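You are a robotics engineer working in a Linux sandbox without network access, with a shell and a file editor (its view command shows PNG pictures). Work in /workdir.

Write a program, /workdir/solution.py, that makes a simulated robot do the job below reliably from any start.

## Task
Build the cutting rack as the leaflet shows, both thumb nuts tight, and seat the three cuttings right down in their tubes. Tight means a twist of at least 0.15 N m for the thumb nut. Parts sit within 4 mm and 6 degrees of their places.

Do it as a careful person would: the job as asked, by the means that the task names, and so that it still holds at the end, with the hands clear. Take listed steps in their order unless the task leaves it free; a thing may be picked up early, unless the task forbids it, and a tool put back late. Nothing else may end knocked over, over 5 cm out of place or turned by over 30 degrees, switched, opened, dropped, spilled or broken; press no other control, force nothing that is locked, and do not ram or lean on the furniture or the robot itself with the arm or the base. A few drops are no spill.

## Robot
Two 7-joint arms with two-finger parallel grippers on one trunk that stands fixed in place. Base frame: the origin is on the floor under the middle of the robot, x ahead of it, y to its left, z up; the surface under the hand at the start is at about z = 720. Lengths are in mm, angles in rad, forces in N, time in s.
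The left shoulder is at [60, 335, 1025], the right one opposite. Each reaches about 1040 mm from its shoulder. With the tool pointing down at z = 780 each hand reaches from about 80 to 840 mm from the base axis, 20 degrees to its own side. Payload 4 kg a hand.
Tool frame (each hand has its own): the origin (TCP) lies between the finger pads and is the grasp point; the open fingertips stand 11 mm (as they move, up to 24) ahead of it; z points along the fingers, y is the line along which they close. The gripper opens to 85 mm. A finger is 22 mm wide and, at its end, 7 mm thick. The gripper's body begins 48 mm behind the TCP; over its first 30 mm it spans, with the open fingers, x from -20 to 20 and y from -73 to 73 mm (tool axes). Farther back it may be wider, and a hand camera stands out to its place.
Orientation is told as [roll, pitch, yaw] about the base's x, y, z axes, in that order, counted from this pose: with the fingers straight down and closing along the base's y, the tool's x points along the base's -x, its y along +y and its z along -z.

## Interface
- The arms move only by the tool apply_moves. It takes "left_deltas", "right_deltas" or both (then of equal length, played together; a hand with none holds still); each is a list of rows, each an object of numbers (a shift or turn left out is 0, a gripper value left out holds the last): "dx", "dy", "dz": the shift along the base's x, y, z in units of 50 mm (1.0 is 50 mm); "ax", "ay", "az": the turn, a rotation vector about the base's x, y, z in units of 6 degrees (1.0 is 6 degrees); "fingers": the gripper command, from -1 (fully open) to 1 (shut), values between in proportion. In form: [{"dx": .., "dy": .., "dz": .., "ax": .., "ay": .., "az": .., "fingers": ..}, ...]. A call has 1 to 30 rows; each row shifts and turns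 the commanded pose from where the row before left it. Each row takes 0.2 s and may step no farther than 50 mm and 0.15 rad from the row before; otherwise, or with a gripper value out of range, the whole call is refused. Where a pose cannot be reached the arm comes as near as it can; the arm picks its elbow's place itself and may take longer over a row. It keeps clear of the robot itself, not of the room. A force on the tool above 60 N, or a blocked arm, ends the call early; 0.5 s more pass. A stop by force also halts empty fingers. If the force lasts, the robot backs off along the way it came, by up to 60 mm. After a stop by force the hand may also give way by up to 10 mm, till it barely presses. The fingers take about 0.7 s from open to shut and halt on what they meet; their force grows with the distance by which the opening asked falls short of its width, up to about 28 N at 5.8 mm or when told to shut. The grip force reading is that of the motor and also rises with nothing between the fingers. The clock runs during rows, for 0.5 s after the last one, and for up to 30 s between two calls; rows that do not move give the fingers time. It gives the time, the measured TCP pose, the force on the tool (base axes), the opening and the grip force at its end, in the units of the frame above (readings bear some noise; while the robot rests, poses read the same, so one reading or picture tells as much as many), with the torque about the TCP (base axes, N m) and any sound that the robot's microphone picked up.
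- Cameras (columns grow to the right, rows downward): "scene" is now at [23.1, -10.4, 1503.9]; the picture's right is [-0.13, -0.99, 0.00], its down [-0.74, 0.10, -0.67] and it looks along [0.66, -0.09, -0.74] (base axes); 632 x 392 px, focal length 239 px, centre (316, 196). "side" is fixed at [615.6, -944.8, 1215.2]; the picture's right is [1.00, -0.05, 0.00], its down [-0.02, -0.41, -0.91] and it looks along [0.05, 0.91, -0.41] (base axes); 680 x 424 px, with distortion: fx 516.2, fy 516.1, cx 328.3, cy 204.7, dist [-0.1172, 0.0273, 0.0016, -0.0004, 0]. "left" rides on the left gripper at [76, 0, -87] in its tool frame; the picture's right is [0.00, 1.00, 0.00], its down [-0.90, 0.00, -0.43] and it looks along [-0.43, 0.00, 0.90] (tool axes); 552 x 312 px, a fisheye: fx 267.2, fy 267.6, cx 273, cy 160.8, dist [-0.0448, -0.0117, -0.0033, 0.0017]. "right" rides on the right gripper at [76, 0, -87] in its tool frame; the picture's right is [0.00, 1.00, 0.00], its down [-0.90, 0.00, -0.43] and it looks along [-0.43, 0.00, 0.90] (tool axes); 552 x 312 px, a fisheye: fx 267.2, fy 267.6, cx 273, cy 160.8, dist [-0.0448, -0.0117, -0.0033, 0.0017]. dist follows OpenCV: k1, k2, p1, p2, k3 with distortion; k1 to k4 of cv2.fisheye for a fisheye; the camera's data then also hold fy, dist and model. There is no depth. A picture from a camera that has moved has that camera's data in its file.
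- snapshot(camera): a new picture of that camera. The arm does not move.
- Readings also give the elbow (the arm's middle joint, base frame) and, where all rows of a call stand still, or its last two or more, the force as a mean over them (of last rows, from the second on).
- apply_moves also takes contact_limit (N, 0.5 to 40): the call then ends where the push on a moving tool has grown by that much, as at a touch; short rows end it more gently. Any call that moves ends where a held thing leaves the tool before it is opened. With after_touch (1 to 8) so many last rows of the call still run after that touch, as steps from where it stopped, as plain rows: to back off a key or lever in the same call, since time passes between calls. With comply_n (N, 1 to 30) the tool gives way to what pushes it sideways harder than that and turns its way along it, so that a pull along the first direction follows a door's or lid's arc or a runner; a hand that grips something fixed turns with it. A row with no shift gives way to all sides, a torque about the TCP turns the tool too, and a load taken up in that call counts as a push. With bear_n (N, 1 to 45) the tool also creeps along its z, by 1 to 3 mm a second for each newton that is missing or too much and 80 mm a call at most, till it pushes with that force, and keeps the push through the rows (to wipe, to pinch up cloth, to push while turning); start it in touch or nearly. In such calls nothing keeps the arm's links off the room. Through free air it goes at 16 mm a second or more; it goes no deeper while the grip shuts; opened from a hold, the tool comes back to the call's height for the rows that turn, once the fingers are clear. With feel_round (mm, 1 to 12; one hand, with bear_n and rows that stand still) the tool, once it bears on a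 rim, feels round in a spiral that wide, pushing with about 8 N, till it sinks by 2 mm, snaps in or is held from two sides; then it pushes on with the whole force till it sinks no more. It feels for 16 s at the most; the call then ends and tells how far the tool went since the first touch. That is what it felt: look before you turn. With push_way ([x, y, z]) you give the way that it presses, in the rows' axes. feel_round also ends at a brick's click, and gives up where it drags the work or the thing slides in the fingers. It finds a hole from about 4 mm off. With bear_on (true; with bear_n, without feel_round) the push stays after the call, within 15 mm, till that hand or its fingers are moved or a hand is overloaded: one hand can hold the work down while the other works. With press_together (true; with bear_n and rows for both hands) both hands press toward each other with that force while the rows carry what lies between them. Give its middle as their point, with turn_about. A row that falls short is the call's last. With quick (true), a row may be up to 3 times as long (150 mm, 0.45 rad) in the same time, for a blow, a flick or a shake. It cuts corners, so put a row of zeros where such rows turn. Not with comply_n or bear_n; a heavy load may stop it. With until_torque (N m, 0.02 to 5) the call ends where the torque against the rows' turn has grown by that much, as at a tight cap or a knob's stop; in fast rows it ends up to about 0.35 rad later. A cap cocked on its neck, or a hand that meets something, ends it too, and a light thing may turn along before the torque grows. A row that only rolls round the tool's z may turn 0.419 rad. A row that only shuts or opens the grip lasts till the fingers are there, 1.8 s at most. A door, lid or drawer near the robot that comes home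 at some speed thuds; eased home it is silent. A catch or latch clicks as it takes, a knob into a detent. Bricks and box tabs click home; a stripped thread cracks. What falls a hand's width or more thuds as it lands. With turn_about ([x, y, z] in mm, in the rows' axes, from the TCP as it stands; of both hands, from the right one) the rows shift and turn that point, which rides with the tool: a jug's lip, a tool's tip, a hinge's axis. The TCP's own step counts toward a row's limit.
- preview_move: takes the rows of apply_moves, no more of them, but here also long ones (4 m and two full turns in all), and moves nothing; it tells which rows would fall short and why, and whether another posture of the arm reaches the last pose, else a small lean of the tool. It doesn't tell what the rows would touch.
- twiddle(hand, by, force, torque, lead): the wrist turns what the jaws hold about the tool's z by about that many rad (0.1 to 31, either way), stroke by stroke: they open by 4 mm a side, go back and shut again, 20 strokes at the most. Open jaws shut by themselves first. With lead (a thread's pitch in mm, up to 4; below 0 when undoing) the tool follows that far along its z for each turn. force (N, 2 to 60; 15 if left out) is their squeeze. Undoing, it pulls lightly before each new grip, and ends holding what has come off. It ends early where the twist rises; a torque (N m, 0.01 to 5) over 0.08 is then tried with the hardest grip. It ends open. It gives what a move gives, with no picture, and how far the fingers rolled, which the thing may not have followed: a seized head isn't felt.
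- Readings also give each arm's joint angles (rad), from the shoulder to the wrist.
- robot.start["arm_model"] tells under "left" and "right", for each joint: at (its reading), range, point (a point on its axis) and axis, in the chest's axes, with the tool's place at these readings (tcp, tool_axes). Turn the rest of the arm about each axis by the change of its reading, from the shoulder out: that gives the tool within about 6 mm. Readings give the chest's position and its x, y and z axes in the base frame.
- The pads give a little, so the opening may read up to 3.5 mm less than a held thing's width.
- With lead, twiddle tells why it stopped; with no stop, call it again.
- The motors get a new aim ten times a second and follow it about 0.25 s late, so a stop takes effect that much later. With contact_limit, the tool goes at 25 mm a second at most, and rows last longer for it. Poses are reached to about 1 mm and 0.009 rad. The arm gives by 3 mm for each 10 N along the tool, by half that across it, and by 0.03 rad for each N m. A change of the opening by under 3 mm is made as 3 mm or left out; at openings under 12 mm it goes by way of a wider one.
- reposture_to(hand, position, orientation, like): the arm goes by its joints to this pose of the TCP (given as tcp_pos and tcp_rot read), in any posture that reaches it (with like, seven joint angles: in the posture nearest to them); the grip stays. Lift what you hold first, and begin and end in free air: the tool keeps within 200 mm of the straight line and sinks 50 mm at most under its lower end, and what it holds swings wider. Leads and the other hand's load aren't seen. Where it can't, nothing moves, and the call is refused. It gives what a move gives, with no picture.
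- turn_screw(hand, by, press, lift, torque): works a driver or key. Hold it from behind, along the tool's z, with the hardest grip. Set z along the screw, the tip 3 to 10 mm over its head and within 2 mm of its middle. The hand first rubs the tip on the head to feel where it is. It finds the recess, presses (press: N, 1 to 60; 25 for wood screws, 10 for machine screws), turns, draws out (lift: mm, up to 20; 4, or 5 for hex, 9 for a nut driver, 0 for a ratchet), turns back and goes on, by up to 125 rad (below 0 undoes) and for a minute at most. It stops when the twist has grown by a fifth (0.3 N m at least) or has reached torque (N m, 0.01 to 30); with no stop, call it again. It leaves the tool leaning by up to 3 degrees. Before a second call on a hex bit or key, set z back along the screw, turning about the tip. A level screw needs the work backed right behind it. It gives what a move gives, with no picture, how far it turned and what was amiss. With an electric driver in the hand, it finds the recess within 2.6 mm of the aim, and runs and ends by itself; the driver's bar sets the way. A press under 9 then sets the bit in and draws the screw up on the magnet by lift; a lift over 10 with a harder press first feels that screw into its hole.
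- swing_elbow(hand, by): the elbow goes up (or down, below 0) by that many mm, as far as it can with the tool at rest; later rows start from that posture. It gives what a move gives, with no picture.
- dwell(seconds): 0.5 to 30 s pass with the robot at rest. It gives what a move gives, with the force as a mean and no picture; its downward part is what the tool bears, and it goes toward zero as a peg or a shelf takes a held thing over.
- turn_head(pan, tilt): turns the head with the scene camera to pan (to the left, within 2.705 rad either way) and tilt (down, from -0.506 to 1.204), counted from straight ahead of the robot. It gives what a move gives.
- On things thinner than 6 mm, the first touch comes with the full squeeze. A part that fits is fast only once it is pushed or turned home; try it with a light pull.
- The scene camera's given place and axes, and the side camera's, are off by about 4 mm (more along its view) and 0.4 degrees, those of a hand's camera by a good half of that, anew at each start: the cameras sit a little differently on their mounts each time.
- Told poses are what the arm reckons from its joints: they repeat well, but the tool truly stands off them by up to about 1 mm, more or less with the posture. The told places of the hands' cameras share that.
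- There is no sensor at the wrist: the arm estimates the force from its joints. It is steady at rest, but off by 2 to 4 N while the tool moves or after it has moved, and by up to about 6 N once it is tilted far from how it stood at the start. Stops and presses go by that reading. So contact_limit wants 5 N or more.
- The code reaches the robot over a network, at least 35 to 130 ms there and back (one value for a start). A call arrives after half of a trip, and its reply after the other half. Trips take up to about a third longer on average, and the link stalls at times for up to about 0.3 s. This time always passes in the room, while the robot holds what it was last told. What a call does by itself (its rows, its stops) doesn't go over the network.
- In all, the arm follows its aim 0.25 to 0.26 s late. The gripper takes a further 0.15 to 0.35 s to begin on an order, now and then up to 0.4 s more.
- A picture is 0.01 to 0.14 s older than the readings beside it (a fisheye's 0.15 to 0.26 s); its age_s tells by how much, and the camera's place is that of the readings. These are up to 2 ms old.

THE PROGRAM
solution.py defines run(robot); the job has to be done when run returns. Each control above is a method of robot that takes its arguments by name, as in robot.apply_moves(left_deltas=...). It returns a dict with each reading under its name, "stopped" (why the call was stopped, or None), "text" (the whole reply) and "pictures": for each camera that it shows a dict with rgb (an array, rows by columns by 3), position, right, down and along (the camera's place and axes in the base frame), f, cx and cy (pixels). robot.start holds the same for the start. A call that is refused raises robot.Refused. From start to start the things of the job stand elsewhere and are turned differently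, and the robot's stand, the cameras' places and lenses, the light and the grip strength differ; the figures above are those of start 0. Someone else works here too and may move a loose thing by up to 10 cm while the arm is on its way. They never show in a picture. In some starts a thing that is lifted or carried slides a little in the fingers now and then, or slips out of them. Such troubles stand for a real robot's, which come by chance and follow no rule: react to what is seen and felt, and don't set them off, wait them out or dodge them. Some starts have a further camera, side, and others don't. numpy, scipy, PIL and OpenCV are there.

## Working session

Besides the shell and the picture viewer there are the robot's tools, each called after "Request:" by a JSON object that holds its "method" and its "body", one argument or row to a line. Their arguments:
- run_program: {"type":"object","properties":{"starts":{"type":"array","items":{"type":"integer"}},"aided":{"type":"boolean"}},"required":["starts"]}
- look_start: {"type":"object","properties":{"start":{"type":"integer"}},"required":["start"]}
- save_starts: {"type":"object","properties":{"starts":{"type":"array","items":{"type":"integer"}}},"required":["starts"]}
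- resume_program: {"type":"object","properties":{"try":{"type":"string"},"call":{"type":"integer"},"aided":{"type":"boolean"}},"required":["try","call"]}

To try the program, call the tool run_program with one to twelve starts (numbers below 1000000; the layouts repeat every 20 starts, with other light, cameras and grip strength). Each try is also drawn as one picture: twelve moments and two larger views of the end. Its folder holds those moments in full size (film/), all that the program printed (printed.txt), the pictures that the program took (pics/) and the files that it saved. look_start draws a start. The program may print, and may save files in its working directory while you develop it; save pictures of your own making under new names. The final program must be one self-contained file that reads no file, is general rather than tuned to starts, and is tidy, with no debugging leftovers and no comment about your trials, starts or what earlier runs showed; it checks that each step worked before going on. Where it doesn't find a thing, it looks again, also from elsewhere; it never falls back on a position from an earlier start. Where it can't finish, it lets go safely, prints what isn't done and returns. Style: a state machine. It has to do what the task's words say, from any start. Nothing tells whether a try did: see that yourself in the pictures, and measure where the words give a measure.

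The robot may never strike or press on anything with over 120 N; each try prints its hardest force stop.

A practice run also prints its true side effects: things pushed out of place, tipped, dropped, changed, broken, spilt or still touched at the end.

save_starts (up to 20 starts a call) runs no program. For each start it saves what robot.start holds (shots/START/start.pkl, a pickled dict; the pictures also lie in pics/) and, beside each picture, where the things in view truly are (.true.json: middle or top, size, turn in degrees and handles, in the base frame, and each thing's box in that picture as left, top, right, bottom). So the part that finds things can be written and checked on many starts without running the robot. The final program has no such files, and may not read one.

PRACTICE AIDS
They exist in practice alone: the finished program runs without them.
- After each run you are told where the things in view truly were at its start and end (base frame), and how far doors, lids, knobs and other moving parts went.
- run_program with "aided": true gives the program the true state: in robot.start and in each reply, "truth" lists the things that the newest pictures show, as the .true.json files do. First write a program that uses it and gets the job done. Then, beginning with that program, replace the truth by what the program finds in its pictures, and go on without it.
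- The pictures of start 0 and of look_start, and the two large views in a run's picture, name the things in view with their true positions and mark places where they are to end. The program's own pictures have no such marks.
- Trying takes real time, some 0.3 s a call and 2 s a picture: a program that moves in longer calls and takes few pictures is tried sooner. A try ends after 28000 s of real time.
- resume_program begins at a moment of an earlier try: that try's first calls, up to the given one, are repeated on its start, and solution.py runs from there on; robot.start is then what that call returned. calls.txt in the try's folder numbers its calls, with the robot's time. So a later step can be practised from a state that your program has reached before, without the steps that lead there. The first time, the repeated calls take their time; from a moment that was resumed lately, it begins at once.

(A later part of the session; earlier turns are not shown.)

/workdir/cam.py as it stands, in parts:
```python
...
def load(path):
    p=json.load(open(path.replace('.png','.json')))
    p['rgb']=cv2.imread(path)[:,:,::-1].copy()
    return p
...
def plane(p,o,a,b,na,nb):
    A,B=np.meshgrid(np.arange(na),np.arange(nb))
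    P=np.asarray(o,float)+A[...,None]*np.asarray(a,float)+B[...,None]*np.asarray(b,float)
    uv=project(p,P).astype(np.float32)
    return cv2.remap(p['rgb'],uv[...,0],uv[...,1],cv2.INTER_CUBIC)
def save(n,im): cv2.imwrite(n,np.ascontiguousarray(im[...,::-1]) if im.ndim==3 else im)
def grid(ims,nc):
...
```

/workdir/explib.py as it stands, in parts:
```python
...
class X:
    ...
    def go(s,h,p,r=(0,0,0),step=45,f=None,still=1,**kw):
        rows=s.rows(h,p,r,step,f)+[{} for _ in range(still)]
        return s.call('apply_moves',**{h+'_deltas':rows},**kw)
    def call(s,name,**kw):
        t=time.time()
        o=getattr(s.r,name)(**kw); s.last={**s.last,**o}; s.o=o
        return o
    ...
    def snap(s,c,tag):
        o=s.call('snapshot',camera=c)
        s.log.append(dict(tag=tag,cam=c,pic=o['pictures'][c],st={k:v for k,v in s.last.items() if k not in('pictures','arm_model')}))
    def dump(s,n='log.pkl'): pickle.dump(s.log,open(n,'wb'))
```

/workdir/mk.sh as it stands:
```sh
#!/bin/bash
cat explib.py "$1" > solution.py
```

```bash
cd /workdir; ls runs/003_start0 runs/003_start0/*/ | head -150; cat runs/003_start0/printed.txt | head -80; cat runs/003_start0/calls.txt | head -20
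```

```text
runs/003_start0:
calls.txt
film
film.png
log.pkl
pics
printed.txt
solution.py

runs/003_start0/film/:
00_0s.png
01_6s.png
02_13s.png
03_19s.png
04_25s.png
05_32s.png
06_32s.png
07_38s.png
08_44s.png
09_52s.png
10_57s.png
11_57s.png

runs/003_start0/pics/:
000_left.json
000_left.png
000_right.json
000_right.png
000_scene.json
000_scene.png
000_side.json
000_side.png
002_right.json
002_right.png
004_right.json
004_right.png
006_right.json
006_right.png
009_right.json
009_right.png
011_right.json
011_right.png
014_right.json
014_right.png
016_right.json
016_right.png
020_left.json
020_left.png
022_left.json
022_left.png
024_left.json
024_left.png
026_left.json
026_left.png
029_left.json
029_left.png
031_left.json
031_left.png
034_left.json
034_left.png
036_left.json
036_left.png
038_left.json
038_left.png
041_left.json
041_left.png
043_left.json
043_left.png
045_left.json
045_left.png
047_left.json
047_left.png
050_left.json
050_left.png
052_left.json
052_left.png
054_left.json
054_left.png
056_left.json
056_left.png
059_left.json
059_left.png
061_left.json
061_left.png
063_left.json
063_left.png
066_left.json
066_left.png
['Refused', 'start']
time: 1.2
left_tcp_pos: [435.7, 148.6, 1053.5]
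left_tcp_rot: [0.002, -0.001, 0.002]
left_contact_force: [0.3, -0.4, 0.5]
left_torque: [0.02, 0.0, 0.02]
left_gripper_width: 85.2
left_grip_force: 0.1
left_joint angles: [-0.014, 0.33, -0.644, 1.506, 0.202, 1.372, 2.494]
left_elbow: [193.1, 339.1, 1423.9]
right_tcp_pos: [600.2, -359.7, 949.7]
right_tcp_rot: [0.0, 0.002, 0.0]
right_contact_force: [0.5, 0.1, -1.8]
right_torque: [-0.18, -0.11, -0.17]
right_gripper_width: 85.2
right_grip_force: 0.0
right_joint angles: [-0.536, 0.836, -1.012, 1.271, 0.693, 1.393, 2.709]
right_elbow: [321.1, -495.0, 1311.0]
right joints allow a turn about the tool's z of: [6.283, -0.524]
chest position: [0.0, 0.1, 1024.7]
chest axes: [[1.0, 0.0, 0.0], [0.0, 1.0, 0.0], [0.0, 0.0, 1.0]]
head pan, tilt: [-0.131, 0.836]
[] ['stopped', 'text', 'time', 'left_tcp_pos', 'left_tcp_rot', 'left_contact_force', 'left_torque', 'left_gripper_width', 'left_grip_force', 'left_joint angles', 'left_elbow', 'right_tcp_pos', 'right_tcp_rot', 'right_contact_force', 'right_torque', 'right_gripper_width', 'right_grip_force', 'right_joint angles', 'right_elbow', "right joints allow a turn about the tool's z of", 'chest position', 'chest axes', 'head pan, tilt', 'truth', 'pictures']
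taken
r1 t 2.5 right [640.2, -360.0, 880.2] [0.0, 0.0, 0.0] F [0.9, -0.9, -0.2] T [0.11, 0.03, -0.24] w 85.2 0.0 stop None
r2 t 3.9 right [699.7, -359.6, 880.3] [0.0, 0.0, 0.0] F [0.9, -1.0, -0.6] T [0.1, 0.07, -0.1] w 85.2 0.0 stop None
r3 t 5.6 right [609.8, -360.9, 869.5] [0.0, -0.002, -0.002] F [0.8, 0.2, -1.0] T [0.09, -0.02, -0.08] w 85.2 0.1 stop None
r4 t 8.2 right [559.5, -359.3, 870.3] [0.002, -0.597, -0.002] F [0.7, -0.9, -0.9] T [0.22, -0.19, -0.19] w 85.2 0.1 stop None
r5 t 12.8 right [532.5, -360.1, 799.7] [-0.005, -0.897, 0.011] F [1.2, -0.6, 0.2] T [0.17, 0.03, -0.12] w 85.2 0.0 stop None
r6 t 15.4 right [597.7, -360.2, 951.0] [-0.002, -0.007, 0.0] F [0.5, -0.3, -1.6] T [0.07, -0.06, -0.27] w 85.2 0.1 stop None
l0 t 18.9 left [620.2, 199.8, 949.5] [0.002, 0.002, 0.002] F [-0.1, -0.2, -0.7] T [0.19, 0.19, 0.14] w 85.2 0.0 stop None
l1 t 20.5 left [609.7, 199.8, 849.9] [0.002, 0.0, 0.002] F [0.0, 1.0, 0.2] T [0.07, 0.17, 0.08] w 85.2 0.0 stop None
l2 t 22.0 left [610.0, 160.3, 780.4] [0.0, -0.001, -0.005] F [-0.6, 0.1, -0.1] T [0.17, 0.07, -0.06] w 85.2 0.0 stop None
l2b t 23.3 left [609.9, 159.7, 870.8] [-0.002, -0.003, 0.004] F [0.1, -0.1, -0.4] T [0.09, 0.11, -0.03] w 85.2 0.1 stop None
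l3 t 25.0 left [700.2, 159.7, 859.1] [-0.004, 0.0, 0.002] F [-0.9, -0.3, -0.2] T [0.11, 0.09, 0.01] w 85.2 0.1 stop None
l3b t 27.5 left [700.6, 176.8, 863.9] [0.0, 0.0, -0.64] F [0.1, 0.2, -0.5] T [0.1, 0.19, 0.19] w 85.2 0.1 stop None
l3c t 31.6 left [700.5, 99.7, 869.8] [-0.003, 0.002, 1.565] F [-1.0, -0.1, -1.1] T [0.18, -0.02, 0.06] w 85.2 0.0 stop None
l3d t 32.8 left [699.4, 100.8, 829.6] [0.005, 0.0, 1.572] F [-0.2, -1.0, 0.7] T [0.24, 0.16, 0.03] w 85.2 0.0 stop None
l3e t 36.1 left [701.2, 49.6, 871.3] [-0.005, -0.002, -0.004] F [0.3, 0.2, -1.3] T [0.1, 0.1, -0.14] w 85.2 0.0 stop None
l4 t 37.7 left [704.9, 14.6, 879.2] [-0.005, -0.002, -0.002] F [-0.7, 0.1, 0.1] T [0.09, 0.08, 0.09] w 85.2 0.1 stop None
l5 t 39.2 left [704.9, 7.5, 873.4] [-0.006, -0.01, -0.002] F [0.3, -0.8, -0.7] T [0.11, 0.21, 0.07] w 85.2 0.1 stop None
l6 t 40.7 left [719.9, 15.7, 789.3] [-0.002, 0.002, 0.005] F [-1.0, -0.5, 0.5] T [0.2, -0.02, -0.08] w 85.2 0.0 stop None
l7 t 42.4 left [717.5, 5.7, 789.9] [-0.005, -0.003, 0.004] F [0.9, 0.7, -0.8] T [-0.05, 0.39, 0.04] w 85.2 0.0 stop None
l8 t 44.4 left [716.1, -3.7, 789.7] [-0.007, -0.014, 0.003] F [-0.4, 0.2, -0.3] T [-0.05, 0.14, 0.01] w 85.2 0.1 stop None
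l9 t 45.8 left [717.0, -4.5, 790.8] [-0.009, -0.016, 0.003] F [-0.8, 0.1, 0.0] T [-0.03, 0.07, -0.04] w 85.2 0.1 stop None
l10 t 47.2 left [718.2, -4.6, 790.4] [-0.01, -0.019, 0.004] F [-0.7, -0.2, 0.6] T [-0.11, 0.09, -0.02] w 85.2 0.0 stop None
l11 t 48.6 left [719.2, -3.6, 790.2] [-0.011, -0.022, 0.003] F [0.1, -0.3, -0.7] T [0.0, 0.13, -0.12] w 85.2 0.1 stop None
l12 t 51.7 left [796.3, -45.1, 855.6] [-0.012, -0.375, 0.005] F [-1.1, -1.1, -0.9] T [0.24, 0.0, -0.04] w 85.2 0.1 stop None
l13 t 53.2 left [797.7, -47.8, 856.7] [-0.014, -0.384, 0.005] F [0.0, -0.7, -1.5] T [0.2, 0.14, -0.05] w 85.2 0.0 stop None
l14 t 55.2 left [822.3, -34.3, 867.4] [-0.016, -0.445, 0.007] F [-0.9, -2.2, 0.0] T [0.26, 0.0, 0.11] w 85.2 0.1 stop None
l15 t 56.7 left [812.3, -36.9, 875.9] [-0.012, -0.426, -0.002] F [-0.8, -0.6, -2.0] T [0.08, -0.1, -0.03] w 85.2 0.1 stop None
1 1.2 s apply_moves
2 1.3 s snapshot
3 2.5 s apply_moves
4 2.7 s snapshot
5 3.9 s apply_moves
6 4.0 s snapshot
7 5.6 s apply_moves
8 5.7 s snapshot
9 8.2 s apply_moves
10 8.3 s snapshot
11 12.8 s apply_moves
12 12.9 s snapshot
13 15.4 s apply_moves
14 15.5 s snapshot
15 17.1 s apply_moves
16 18.9 s apply_moves
17 19.1 s snapshot
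18 20.5 s apply_moves
19 20.6 s snapshot
20 22.0 s apply_moves
```

View /workdir/runs/003_start0/film.png

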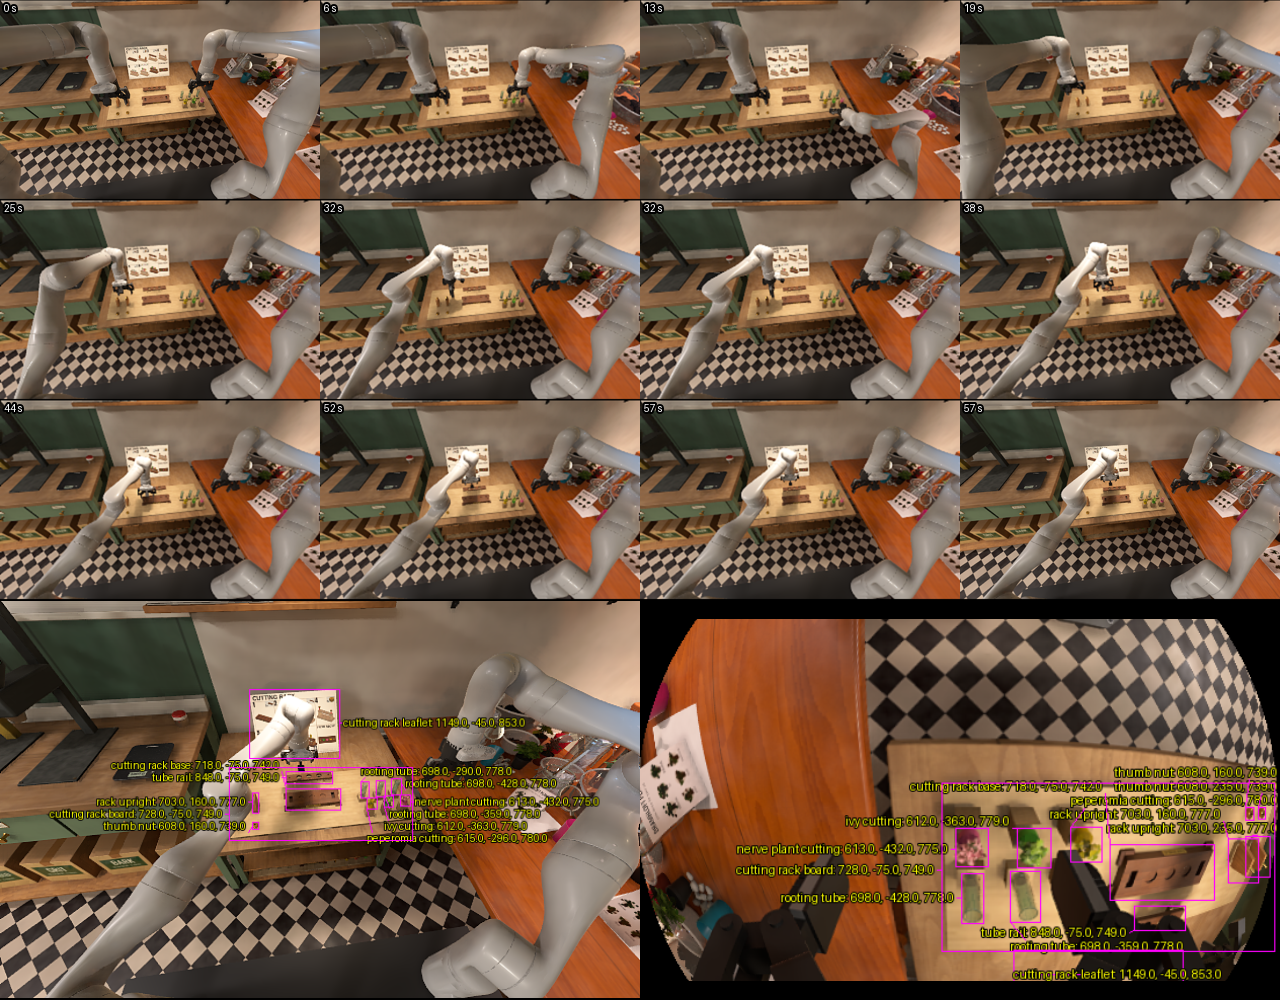

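View /workdir/runs/002_start2/pics/000_side.png

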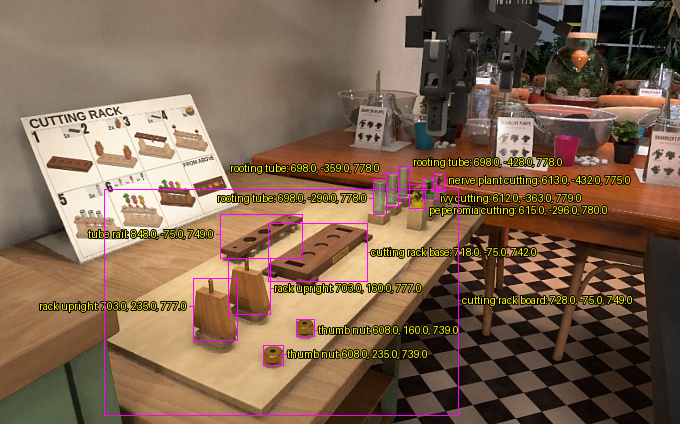

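```bash
cd /workdir; cat > vl.py <<'EOF'
import sys,pickle
from cam import *
def show(run,tags,out,sc=1.7,nc=2,name='log.pkl'):
    L=pickle.load(open(f'{run}/{name}','rb'))
    ims=[]
    for e in L:
        if tags and e['tag'] not in tags: continue
        im=cv2.resize(e['pic']['rgb'],None,fx=sc,fy=sc,interpolation=cv2.INTER_CUBIC)
        cv2.putText(im,e['tag'],(5,20),0,.7,(0,255,255),2); ims.append(im)
    save(out,grid(ims,nc))
if __name__=='__main__':
    show(sys.argv[1],sys.argv[4:],'v/a.png',float(sys.argv[2]),int(sys.argv[3]))
EOF
python3 vl.py runs/003_start0 1.7 2 rplants r1 r2 r3 r4 r5; cp v/a.png v/b.png; python3 vl.py runs/003_start0 1.7 2 l1 l2 l3 l3c l3d l4 l7 l14
```

```text
(no output)
```

View /workdir/v/b.png

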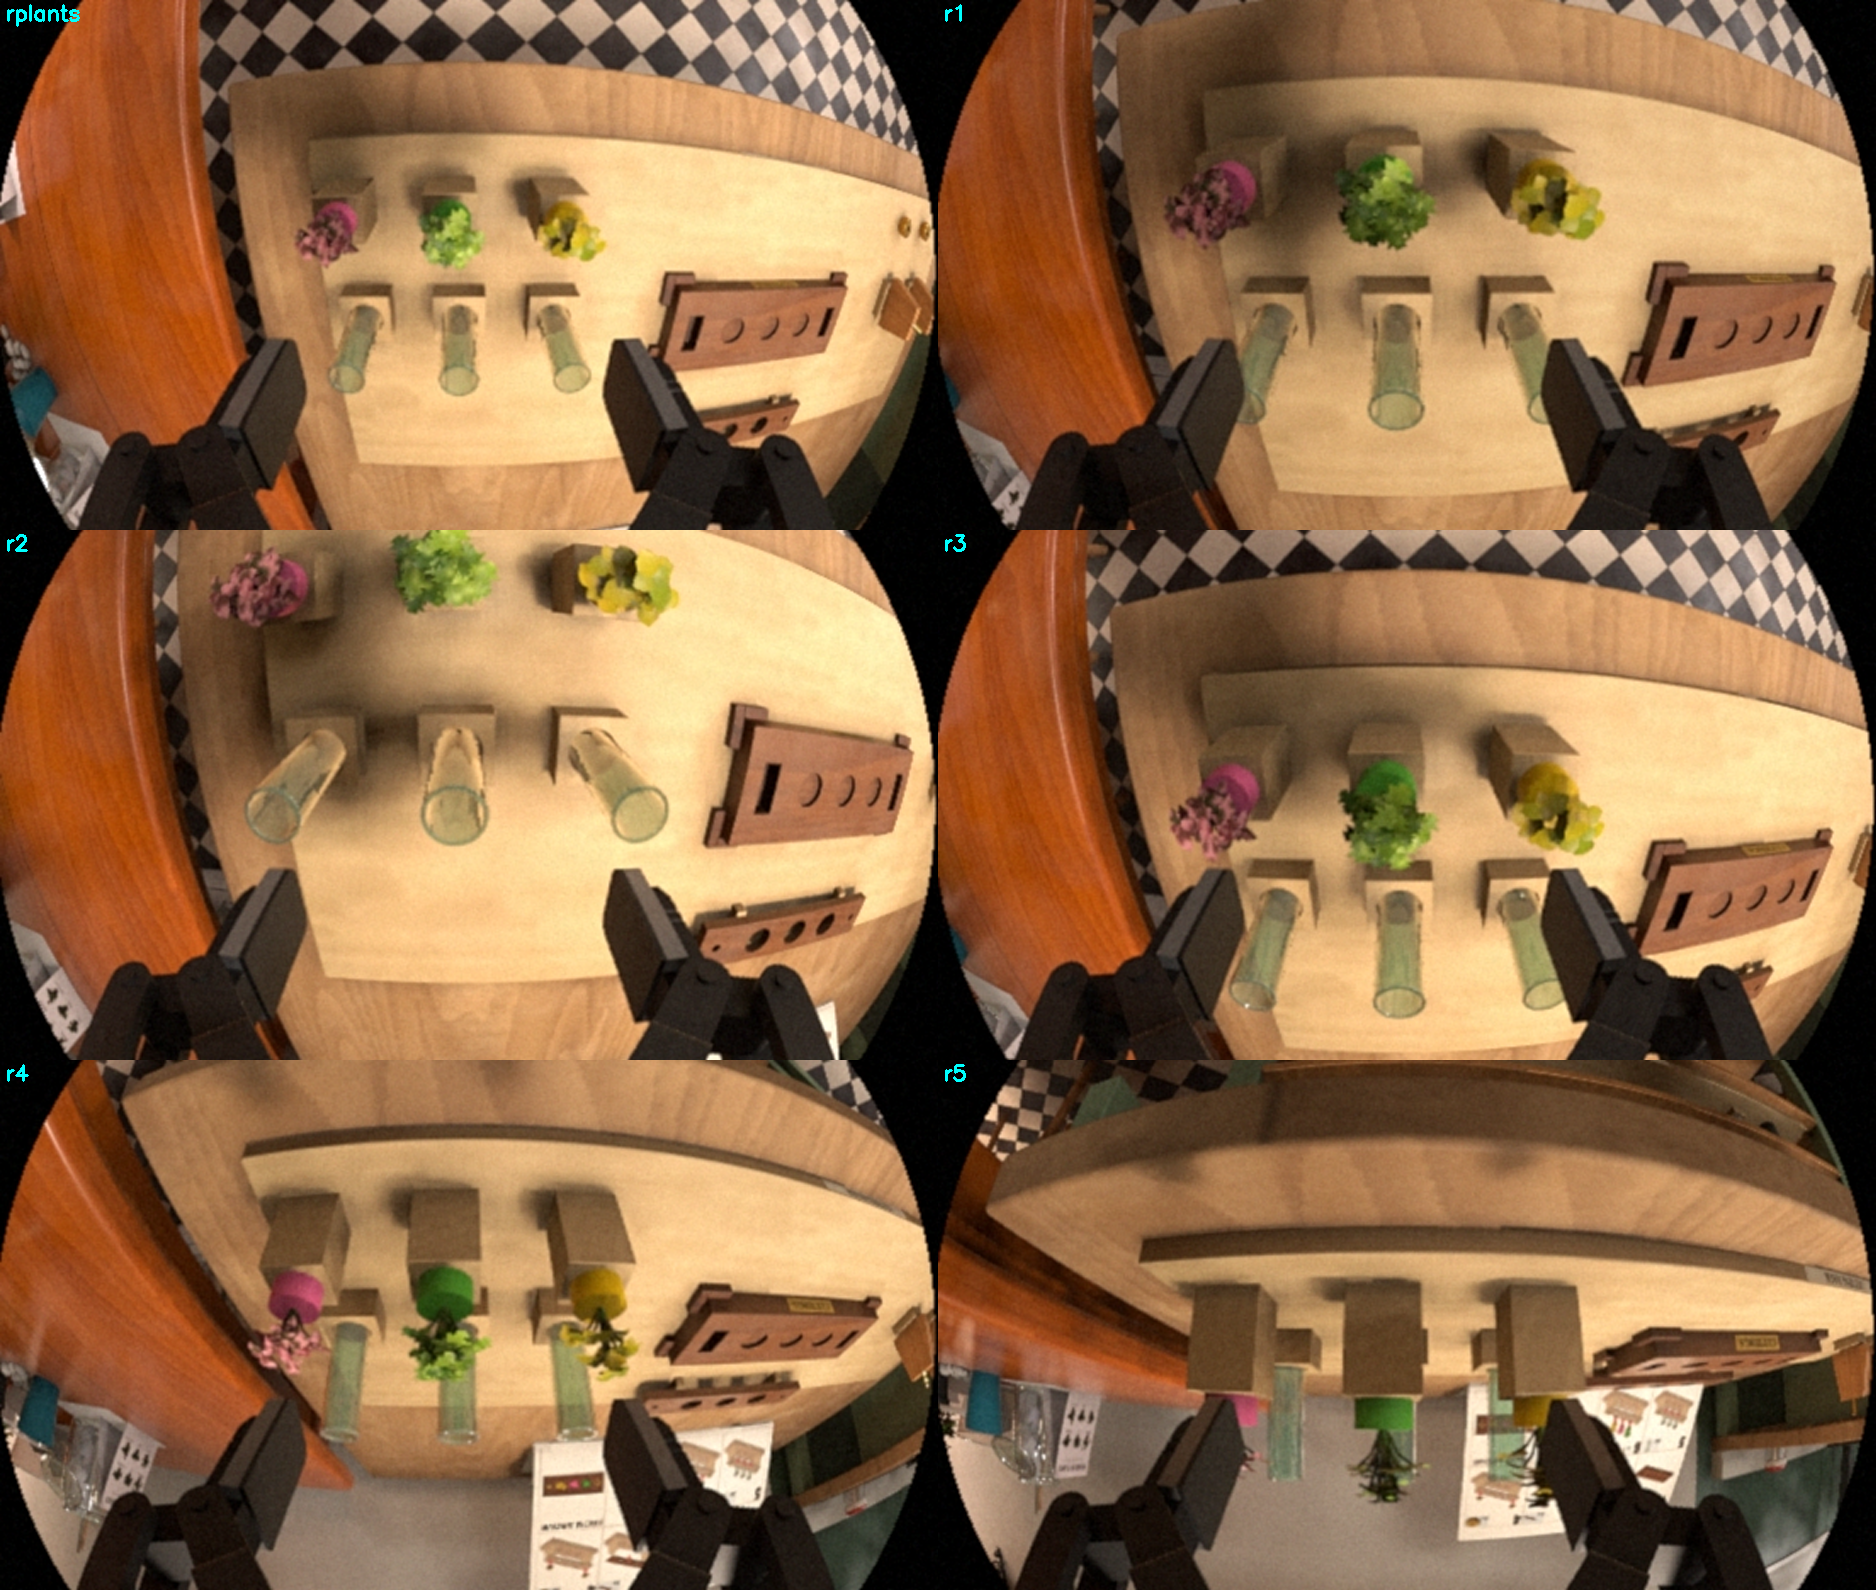

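View /workdir/v/a.png

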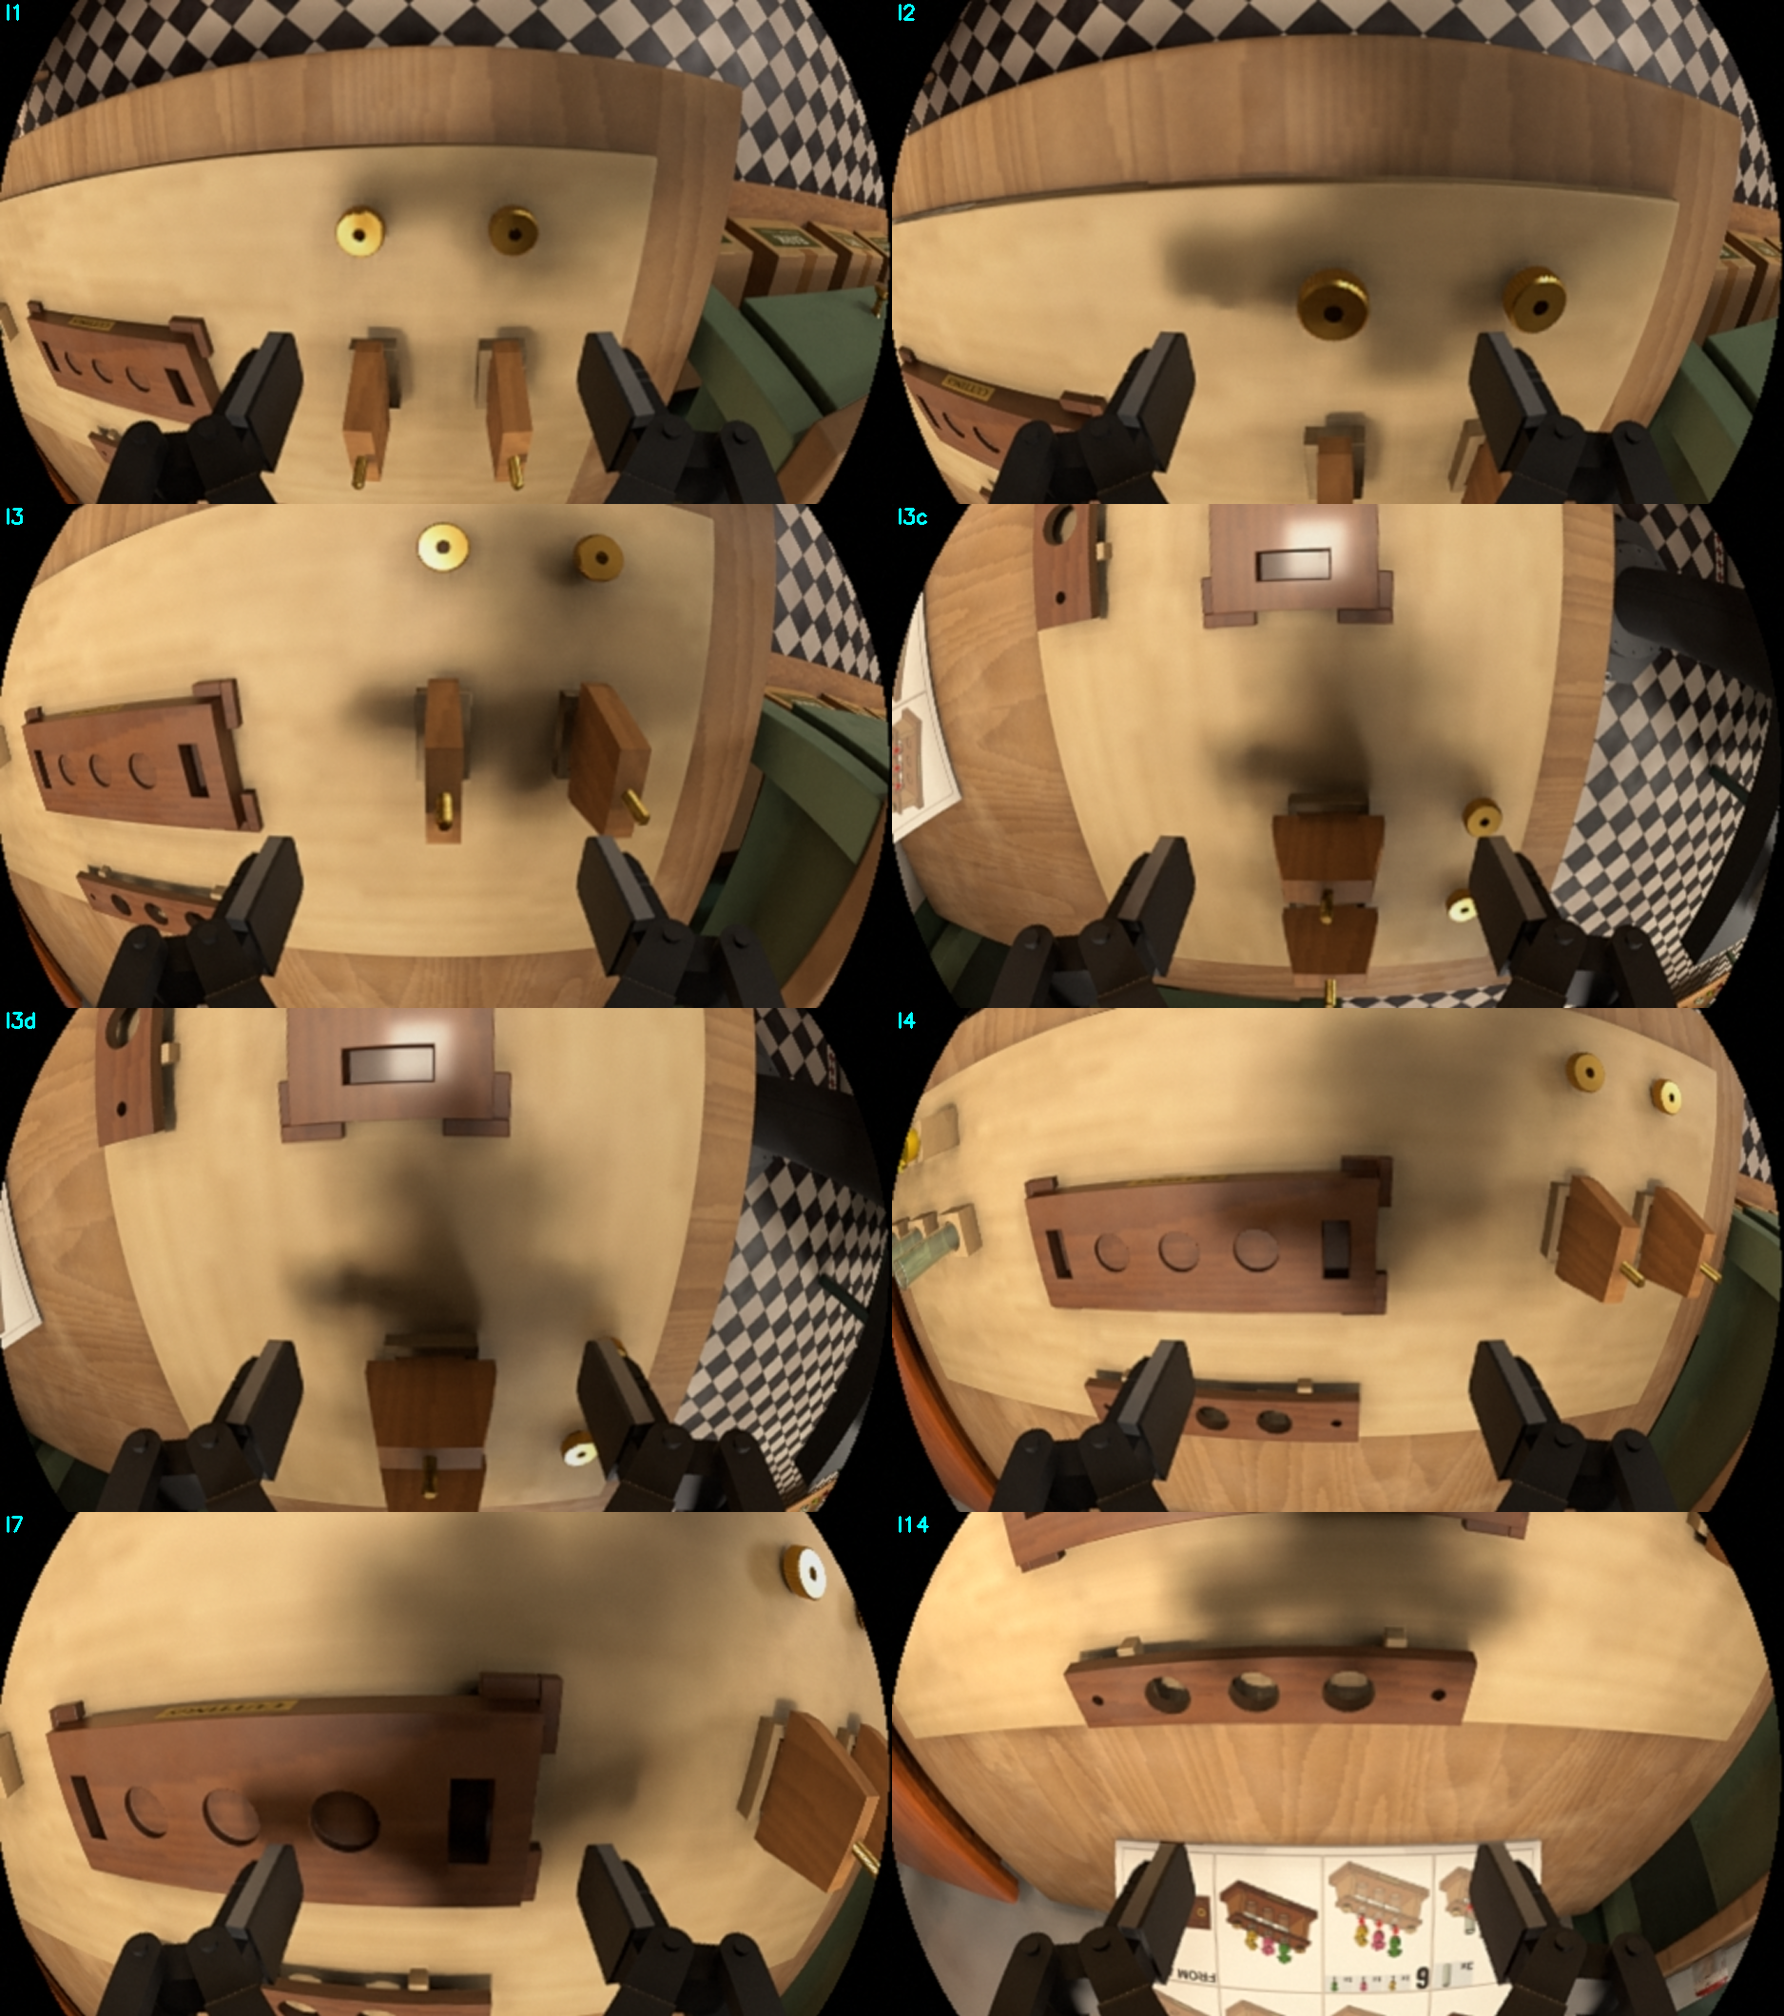

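```bash
cd /workdir; cat > rect.py <<'EOF'
import pickle
from cam import *
def L(run,name='log.pkl'): return {e['tag']:e for e in pickle.load(open(f'{run}/{name}','rb'))}
def ruled(p,o,a,b,na,nb,s,step=10,lab=(0,0),sg=(1,1)):
    # a,b unit directions; s px per mm
    im=plane(p,o,np.array(a)/s,np.array(b)/s,int(na*s),int(nb*s)).copy()
    for i in range(0,int(na)+1,step):
        for j in range(0,int(nb)+1,step): cv2.circle(im,(int(i*s),int(j*s)),1,(0,255,255),-1)
        cv2.putText(im,str(int(lab[0]+sg[0]*i)),(int(i*s)-8,12),0,.38,(0,0,255),1)
    for j in range(0,int(nb)+1,step): cv2.putText(im,str(int(lab[1]+sg[1]*j)),(0,int(j*s)+4),0,.38,(0,0,255),1)
    return im
def top(p,x0,x1,y0,y1,z,s,step=10): return ruled(p,[x0,y0,z],[0,1,0],[1,0,0],y1-y0,x1-x0,s,step,(y0,x0))
EOF
python3 -c "
from rect import *
D=L('runs/003_start0')
save('v/a.png',grid([top(D['l4']['pic'],660,780,-200,50,752,5),top(D['l7']['pic'],660,780,-200,50,752,5),top(D['l14']['pic'],810,890,-200,50,754,5)],1))
ims=[]
for s in range(20):
    ims.append(cv2.resize(load(f'shots/{s}/pics/000_left.png')['rgb'][185:312,130:430],None,fx=1.5,fy=1.5))
save('v/b.png',grid(ims,4))
"
```

```text
(no output)
```

View /workdir/v/a.png

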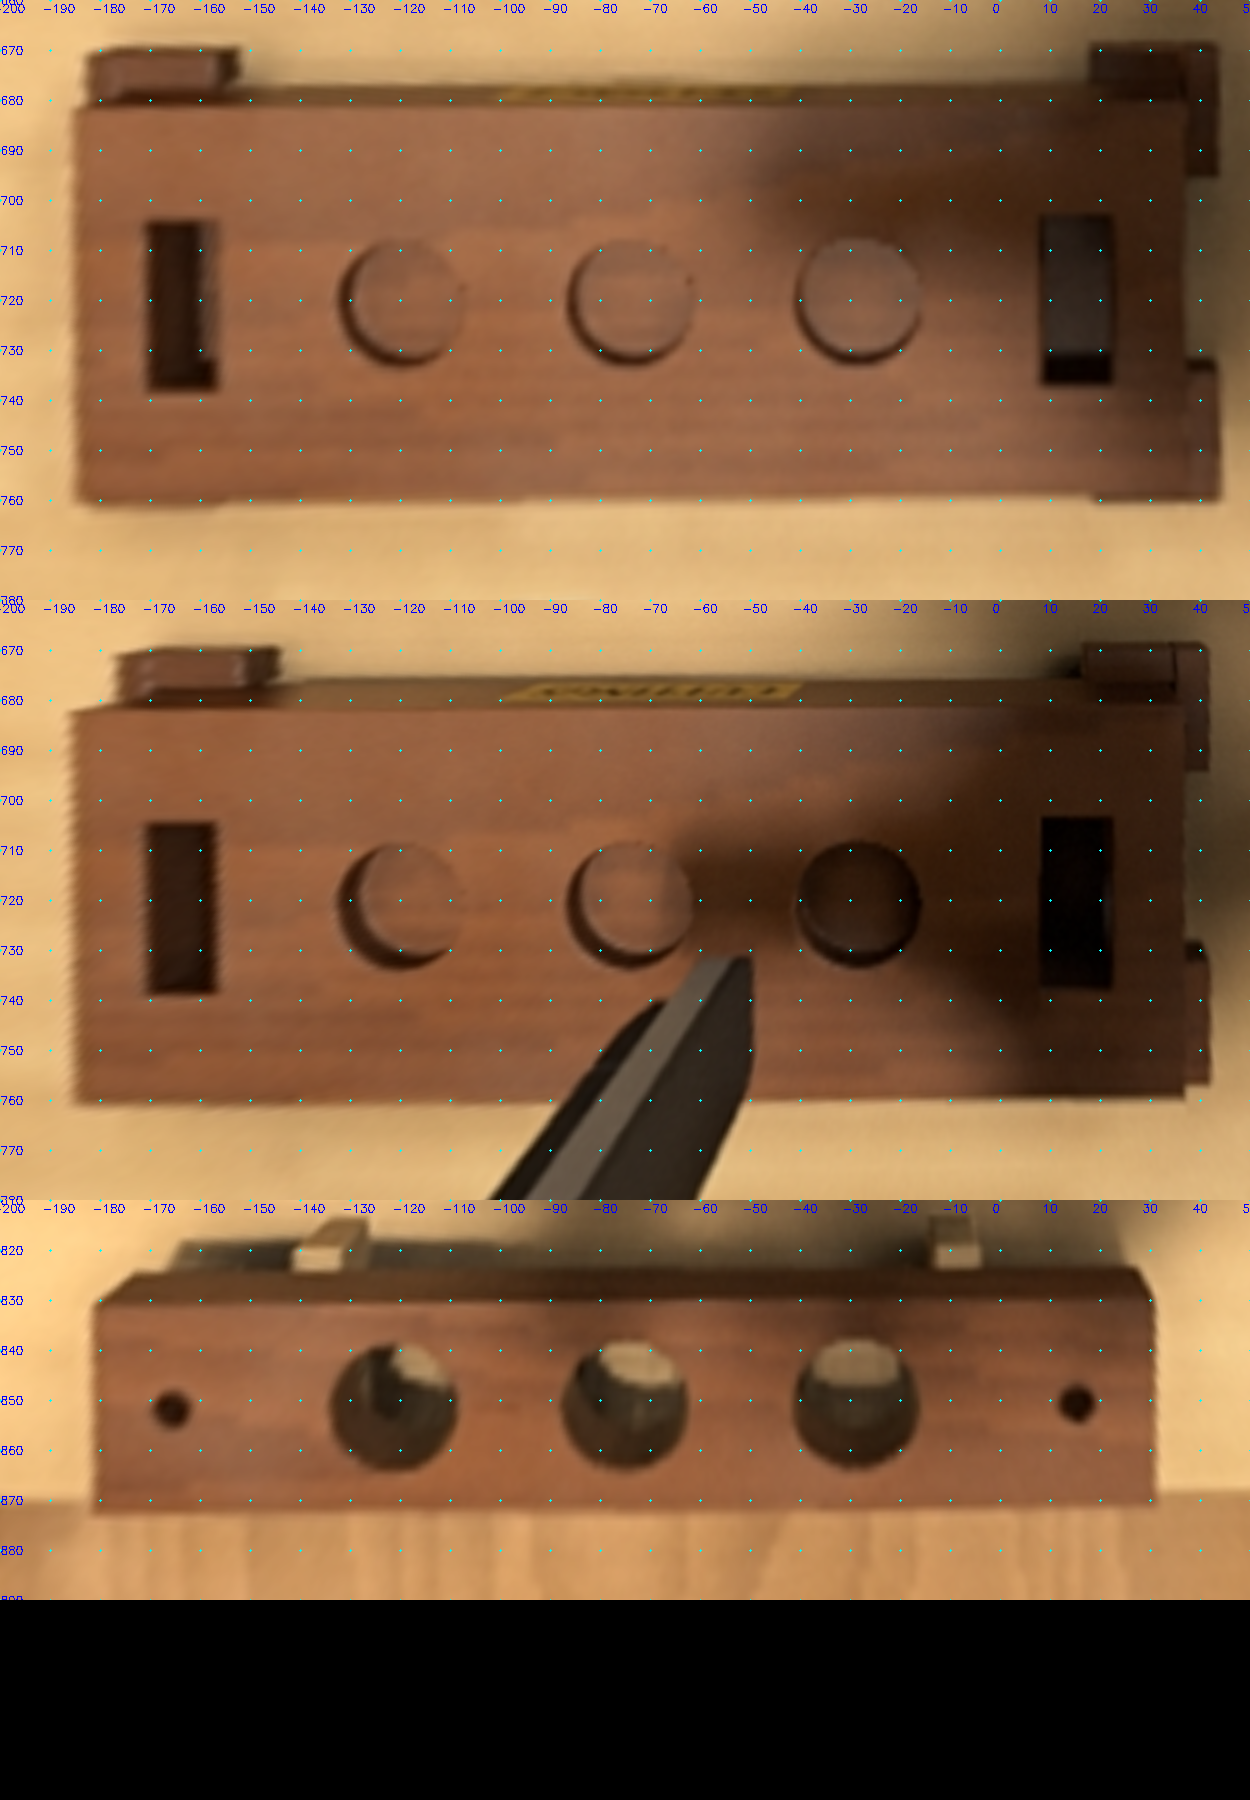

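View /workdir/v/b.png

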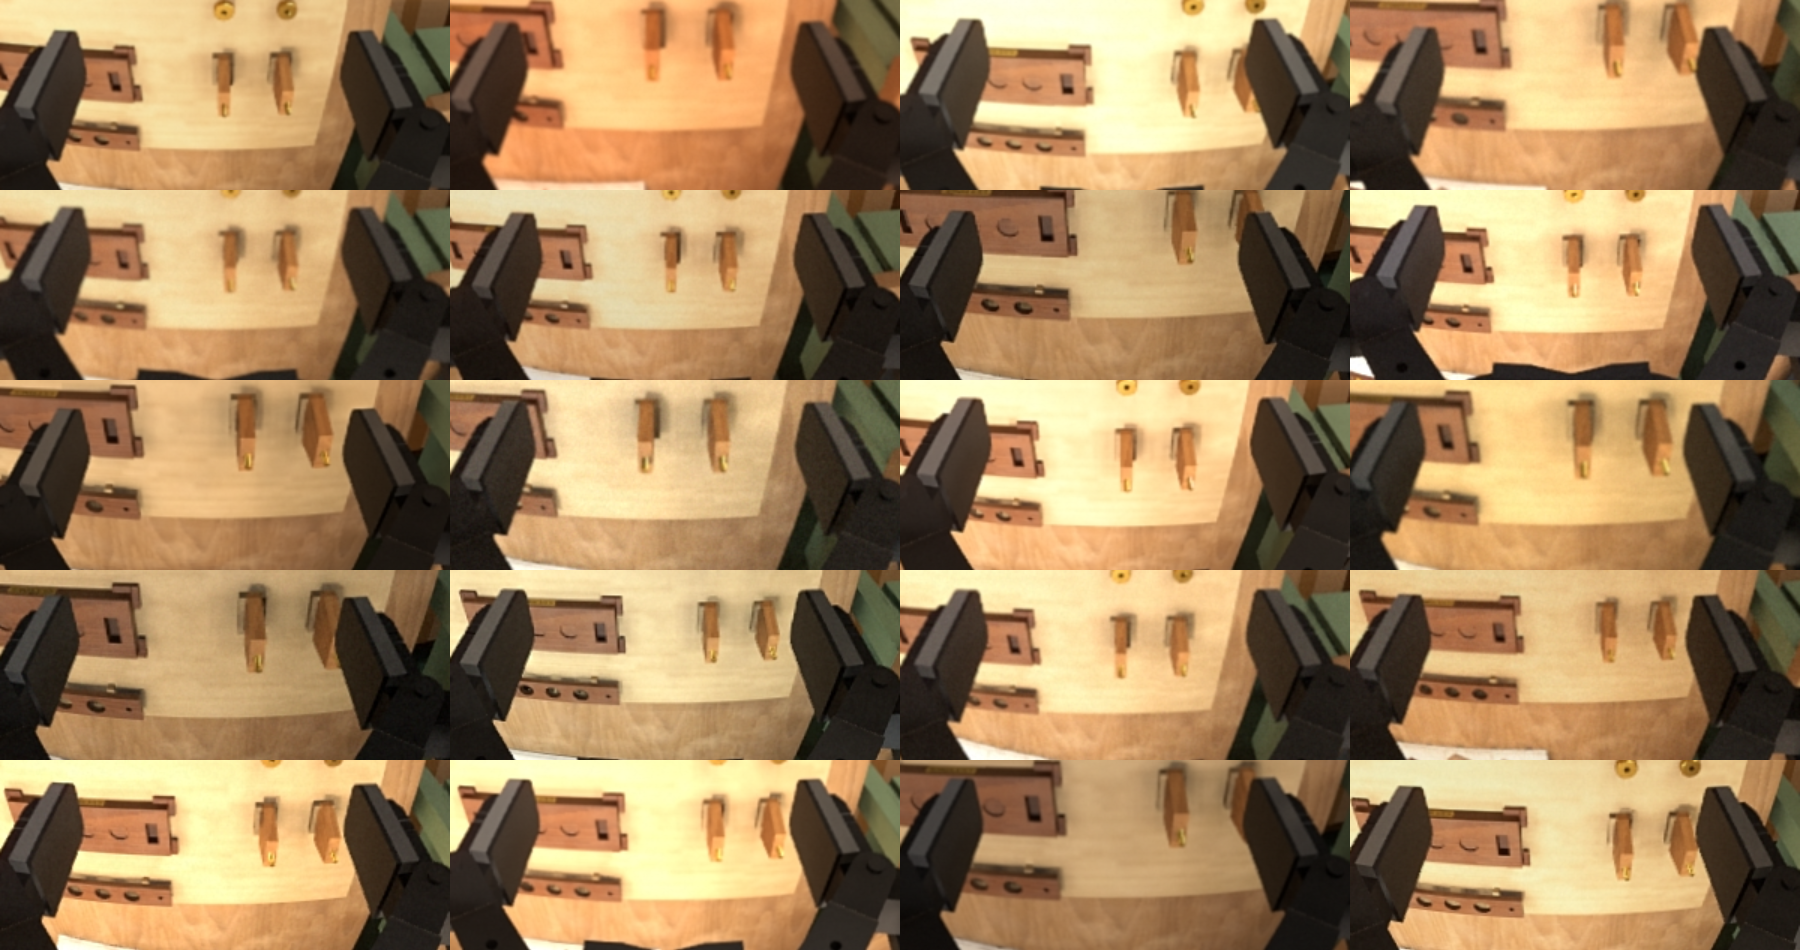

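```bash
cd /workdir; cat >> explib.py <<'EOF'
    def truth(s,*names):
        for t in s.last.get('truth',[]) if isinstance(s.last.get('truth'),list) else s.last.get('truth',{}).get('things',[]):
            if any(n in t['name'] for n in names): print('    TRUE',{k:v for k,v in t.items() if k not in('box',)})
    def grip(s,h,w):
        return s.call('apply_moves',**{h+'_deltas':[{'fingers':float(np.clip(1-2*w/85,-1,1))}]})
    def rel(s,h,d,n=1,still=1,**kw):
        rows=[dict(dx=d[0]/50/n,dy=d[1]/50/n,dz=d[2]/50/n) for _ in range(n)]+[{} for _ in range(still)]
        return s.call('apply_moves',**{h+'_deltas':rows},**kw)
    def extra(s):
        for l in s.o['text'].split('\n'):
            if not l.startswith(('left_','right_','time','chest','head','left joints','right joints')): print('    |',l[:300])
EOF
cat > e2.py <<'EOF'
def run(robot):
    x=X(robot); h='left'
    x.go('right',[500,-420,1000])
    r=(0,-.55,0)
    x.go(h,[660,160,870],r); x.show(h); x.snap(h,'a0')
    for w in (60,40,24,14,0,40):
        x.grip(h,w); x.show(h,f'w{w}'); x.snap(h,f'w{w}')
    x.go(h,[680,160,830],r); x.show(h);x.snap(h,'a1')
    x.go(h,[697,160,795],r); x.show(h);x.snap(h,'a2'); x.truth('upright')
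    x.grip(h,0); x.show(h,'grip'); x.snap(h,'a3'); x.truth('upright')
    x.rel(h,[0,0,40],3); x.show(h,'lift'); x.extra(); x.snap(h,'a4'); x.snap('side','s4'); x.truth('upright')
    x.rel(h,[0,0,40],1); x.snap(h,'a5')
    x.go(h,[712,-165,875],r); x.show(h); x.snap(h,'a6');x.snap('side','s6'); x.truth('upright')
    x.go('right',[718,-290,830+60],(0,0,0)); x.snap('right','r6')
    x.go('right',[500,-420,1000])
    x.go(h,[712,-165,821],r); x.show(h); x.snap(h,'a7'); x.truth('upright')
    for i in range(10):
        x.rel(h,[0,0,-2],1,2); x.show(h,'down'); x.extra()
        if x.last[h+'_contact_force'][2]>25: break
    x.snap(h,'a8');x.snap('side','s8'); x.truth('upright')
    x.dump()
EOF
./mk.sh e2.py
```

```text
(no output)
```

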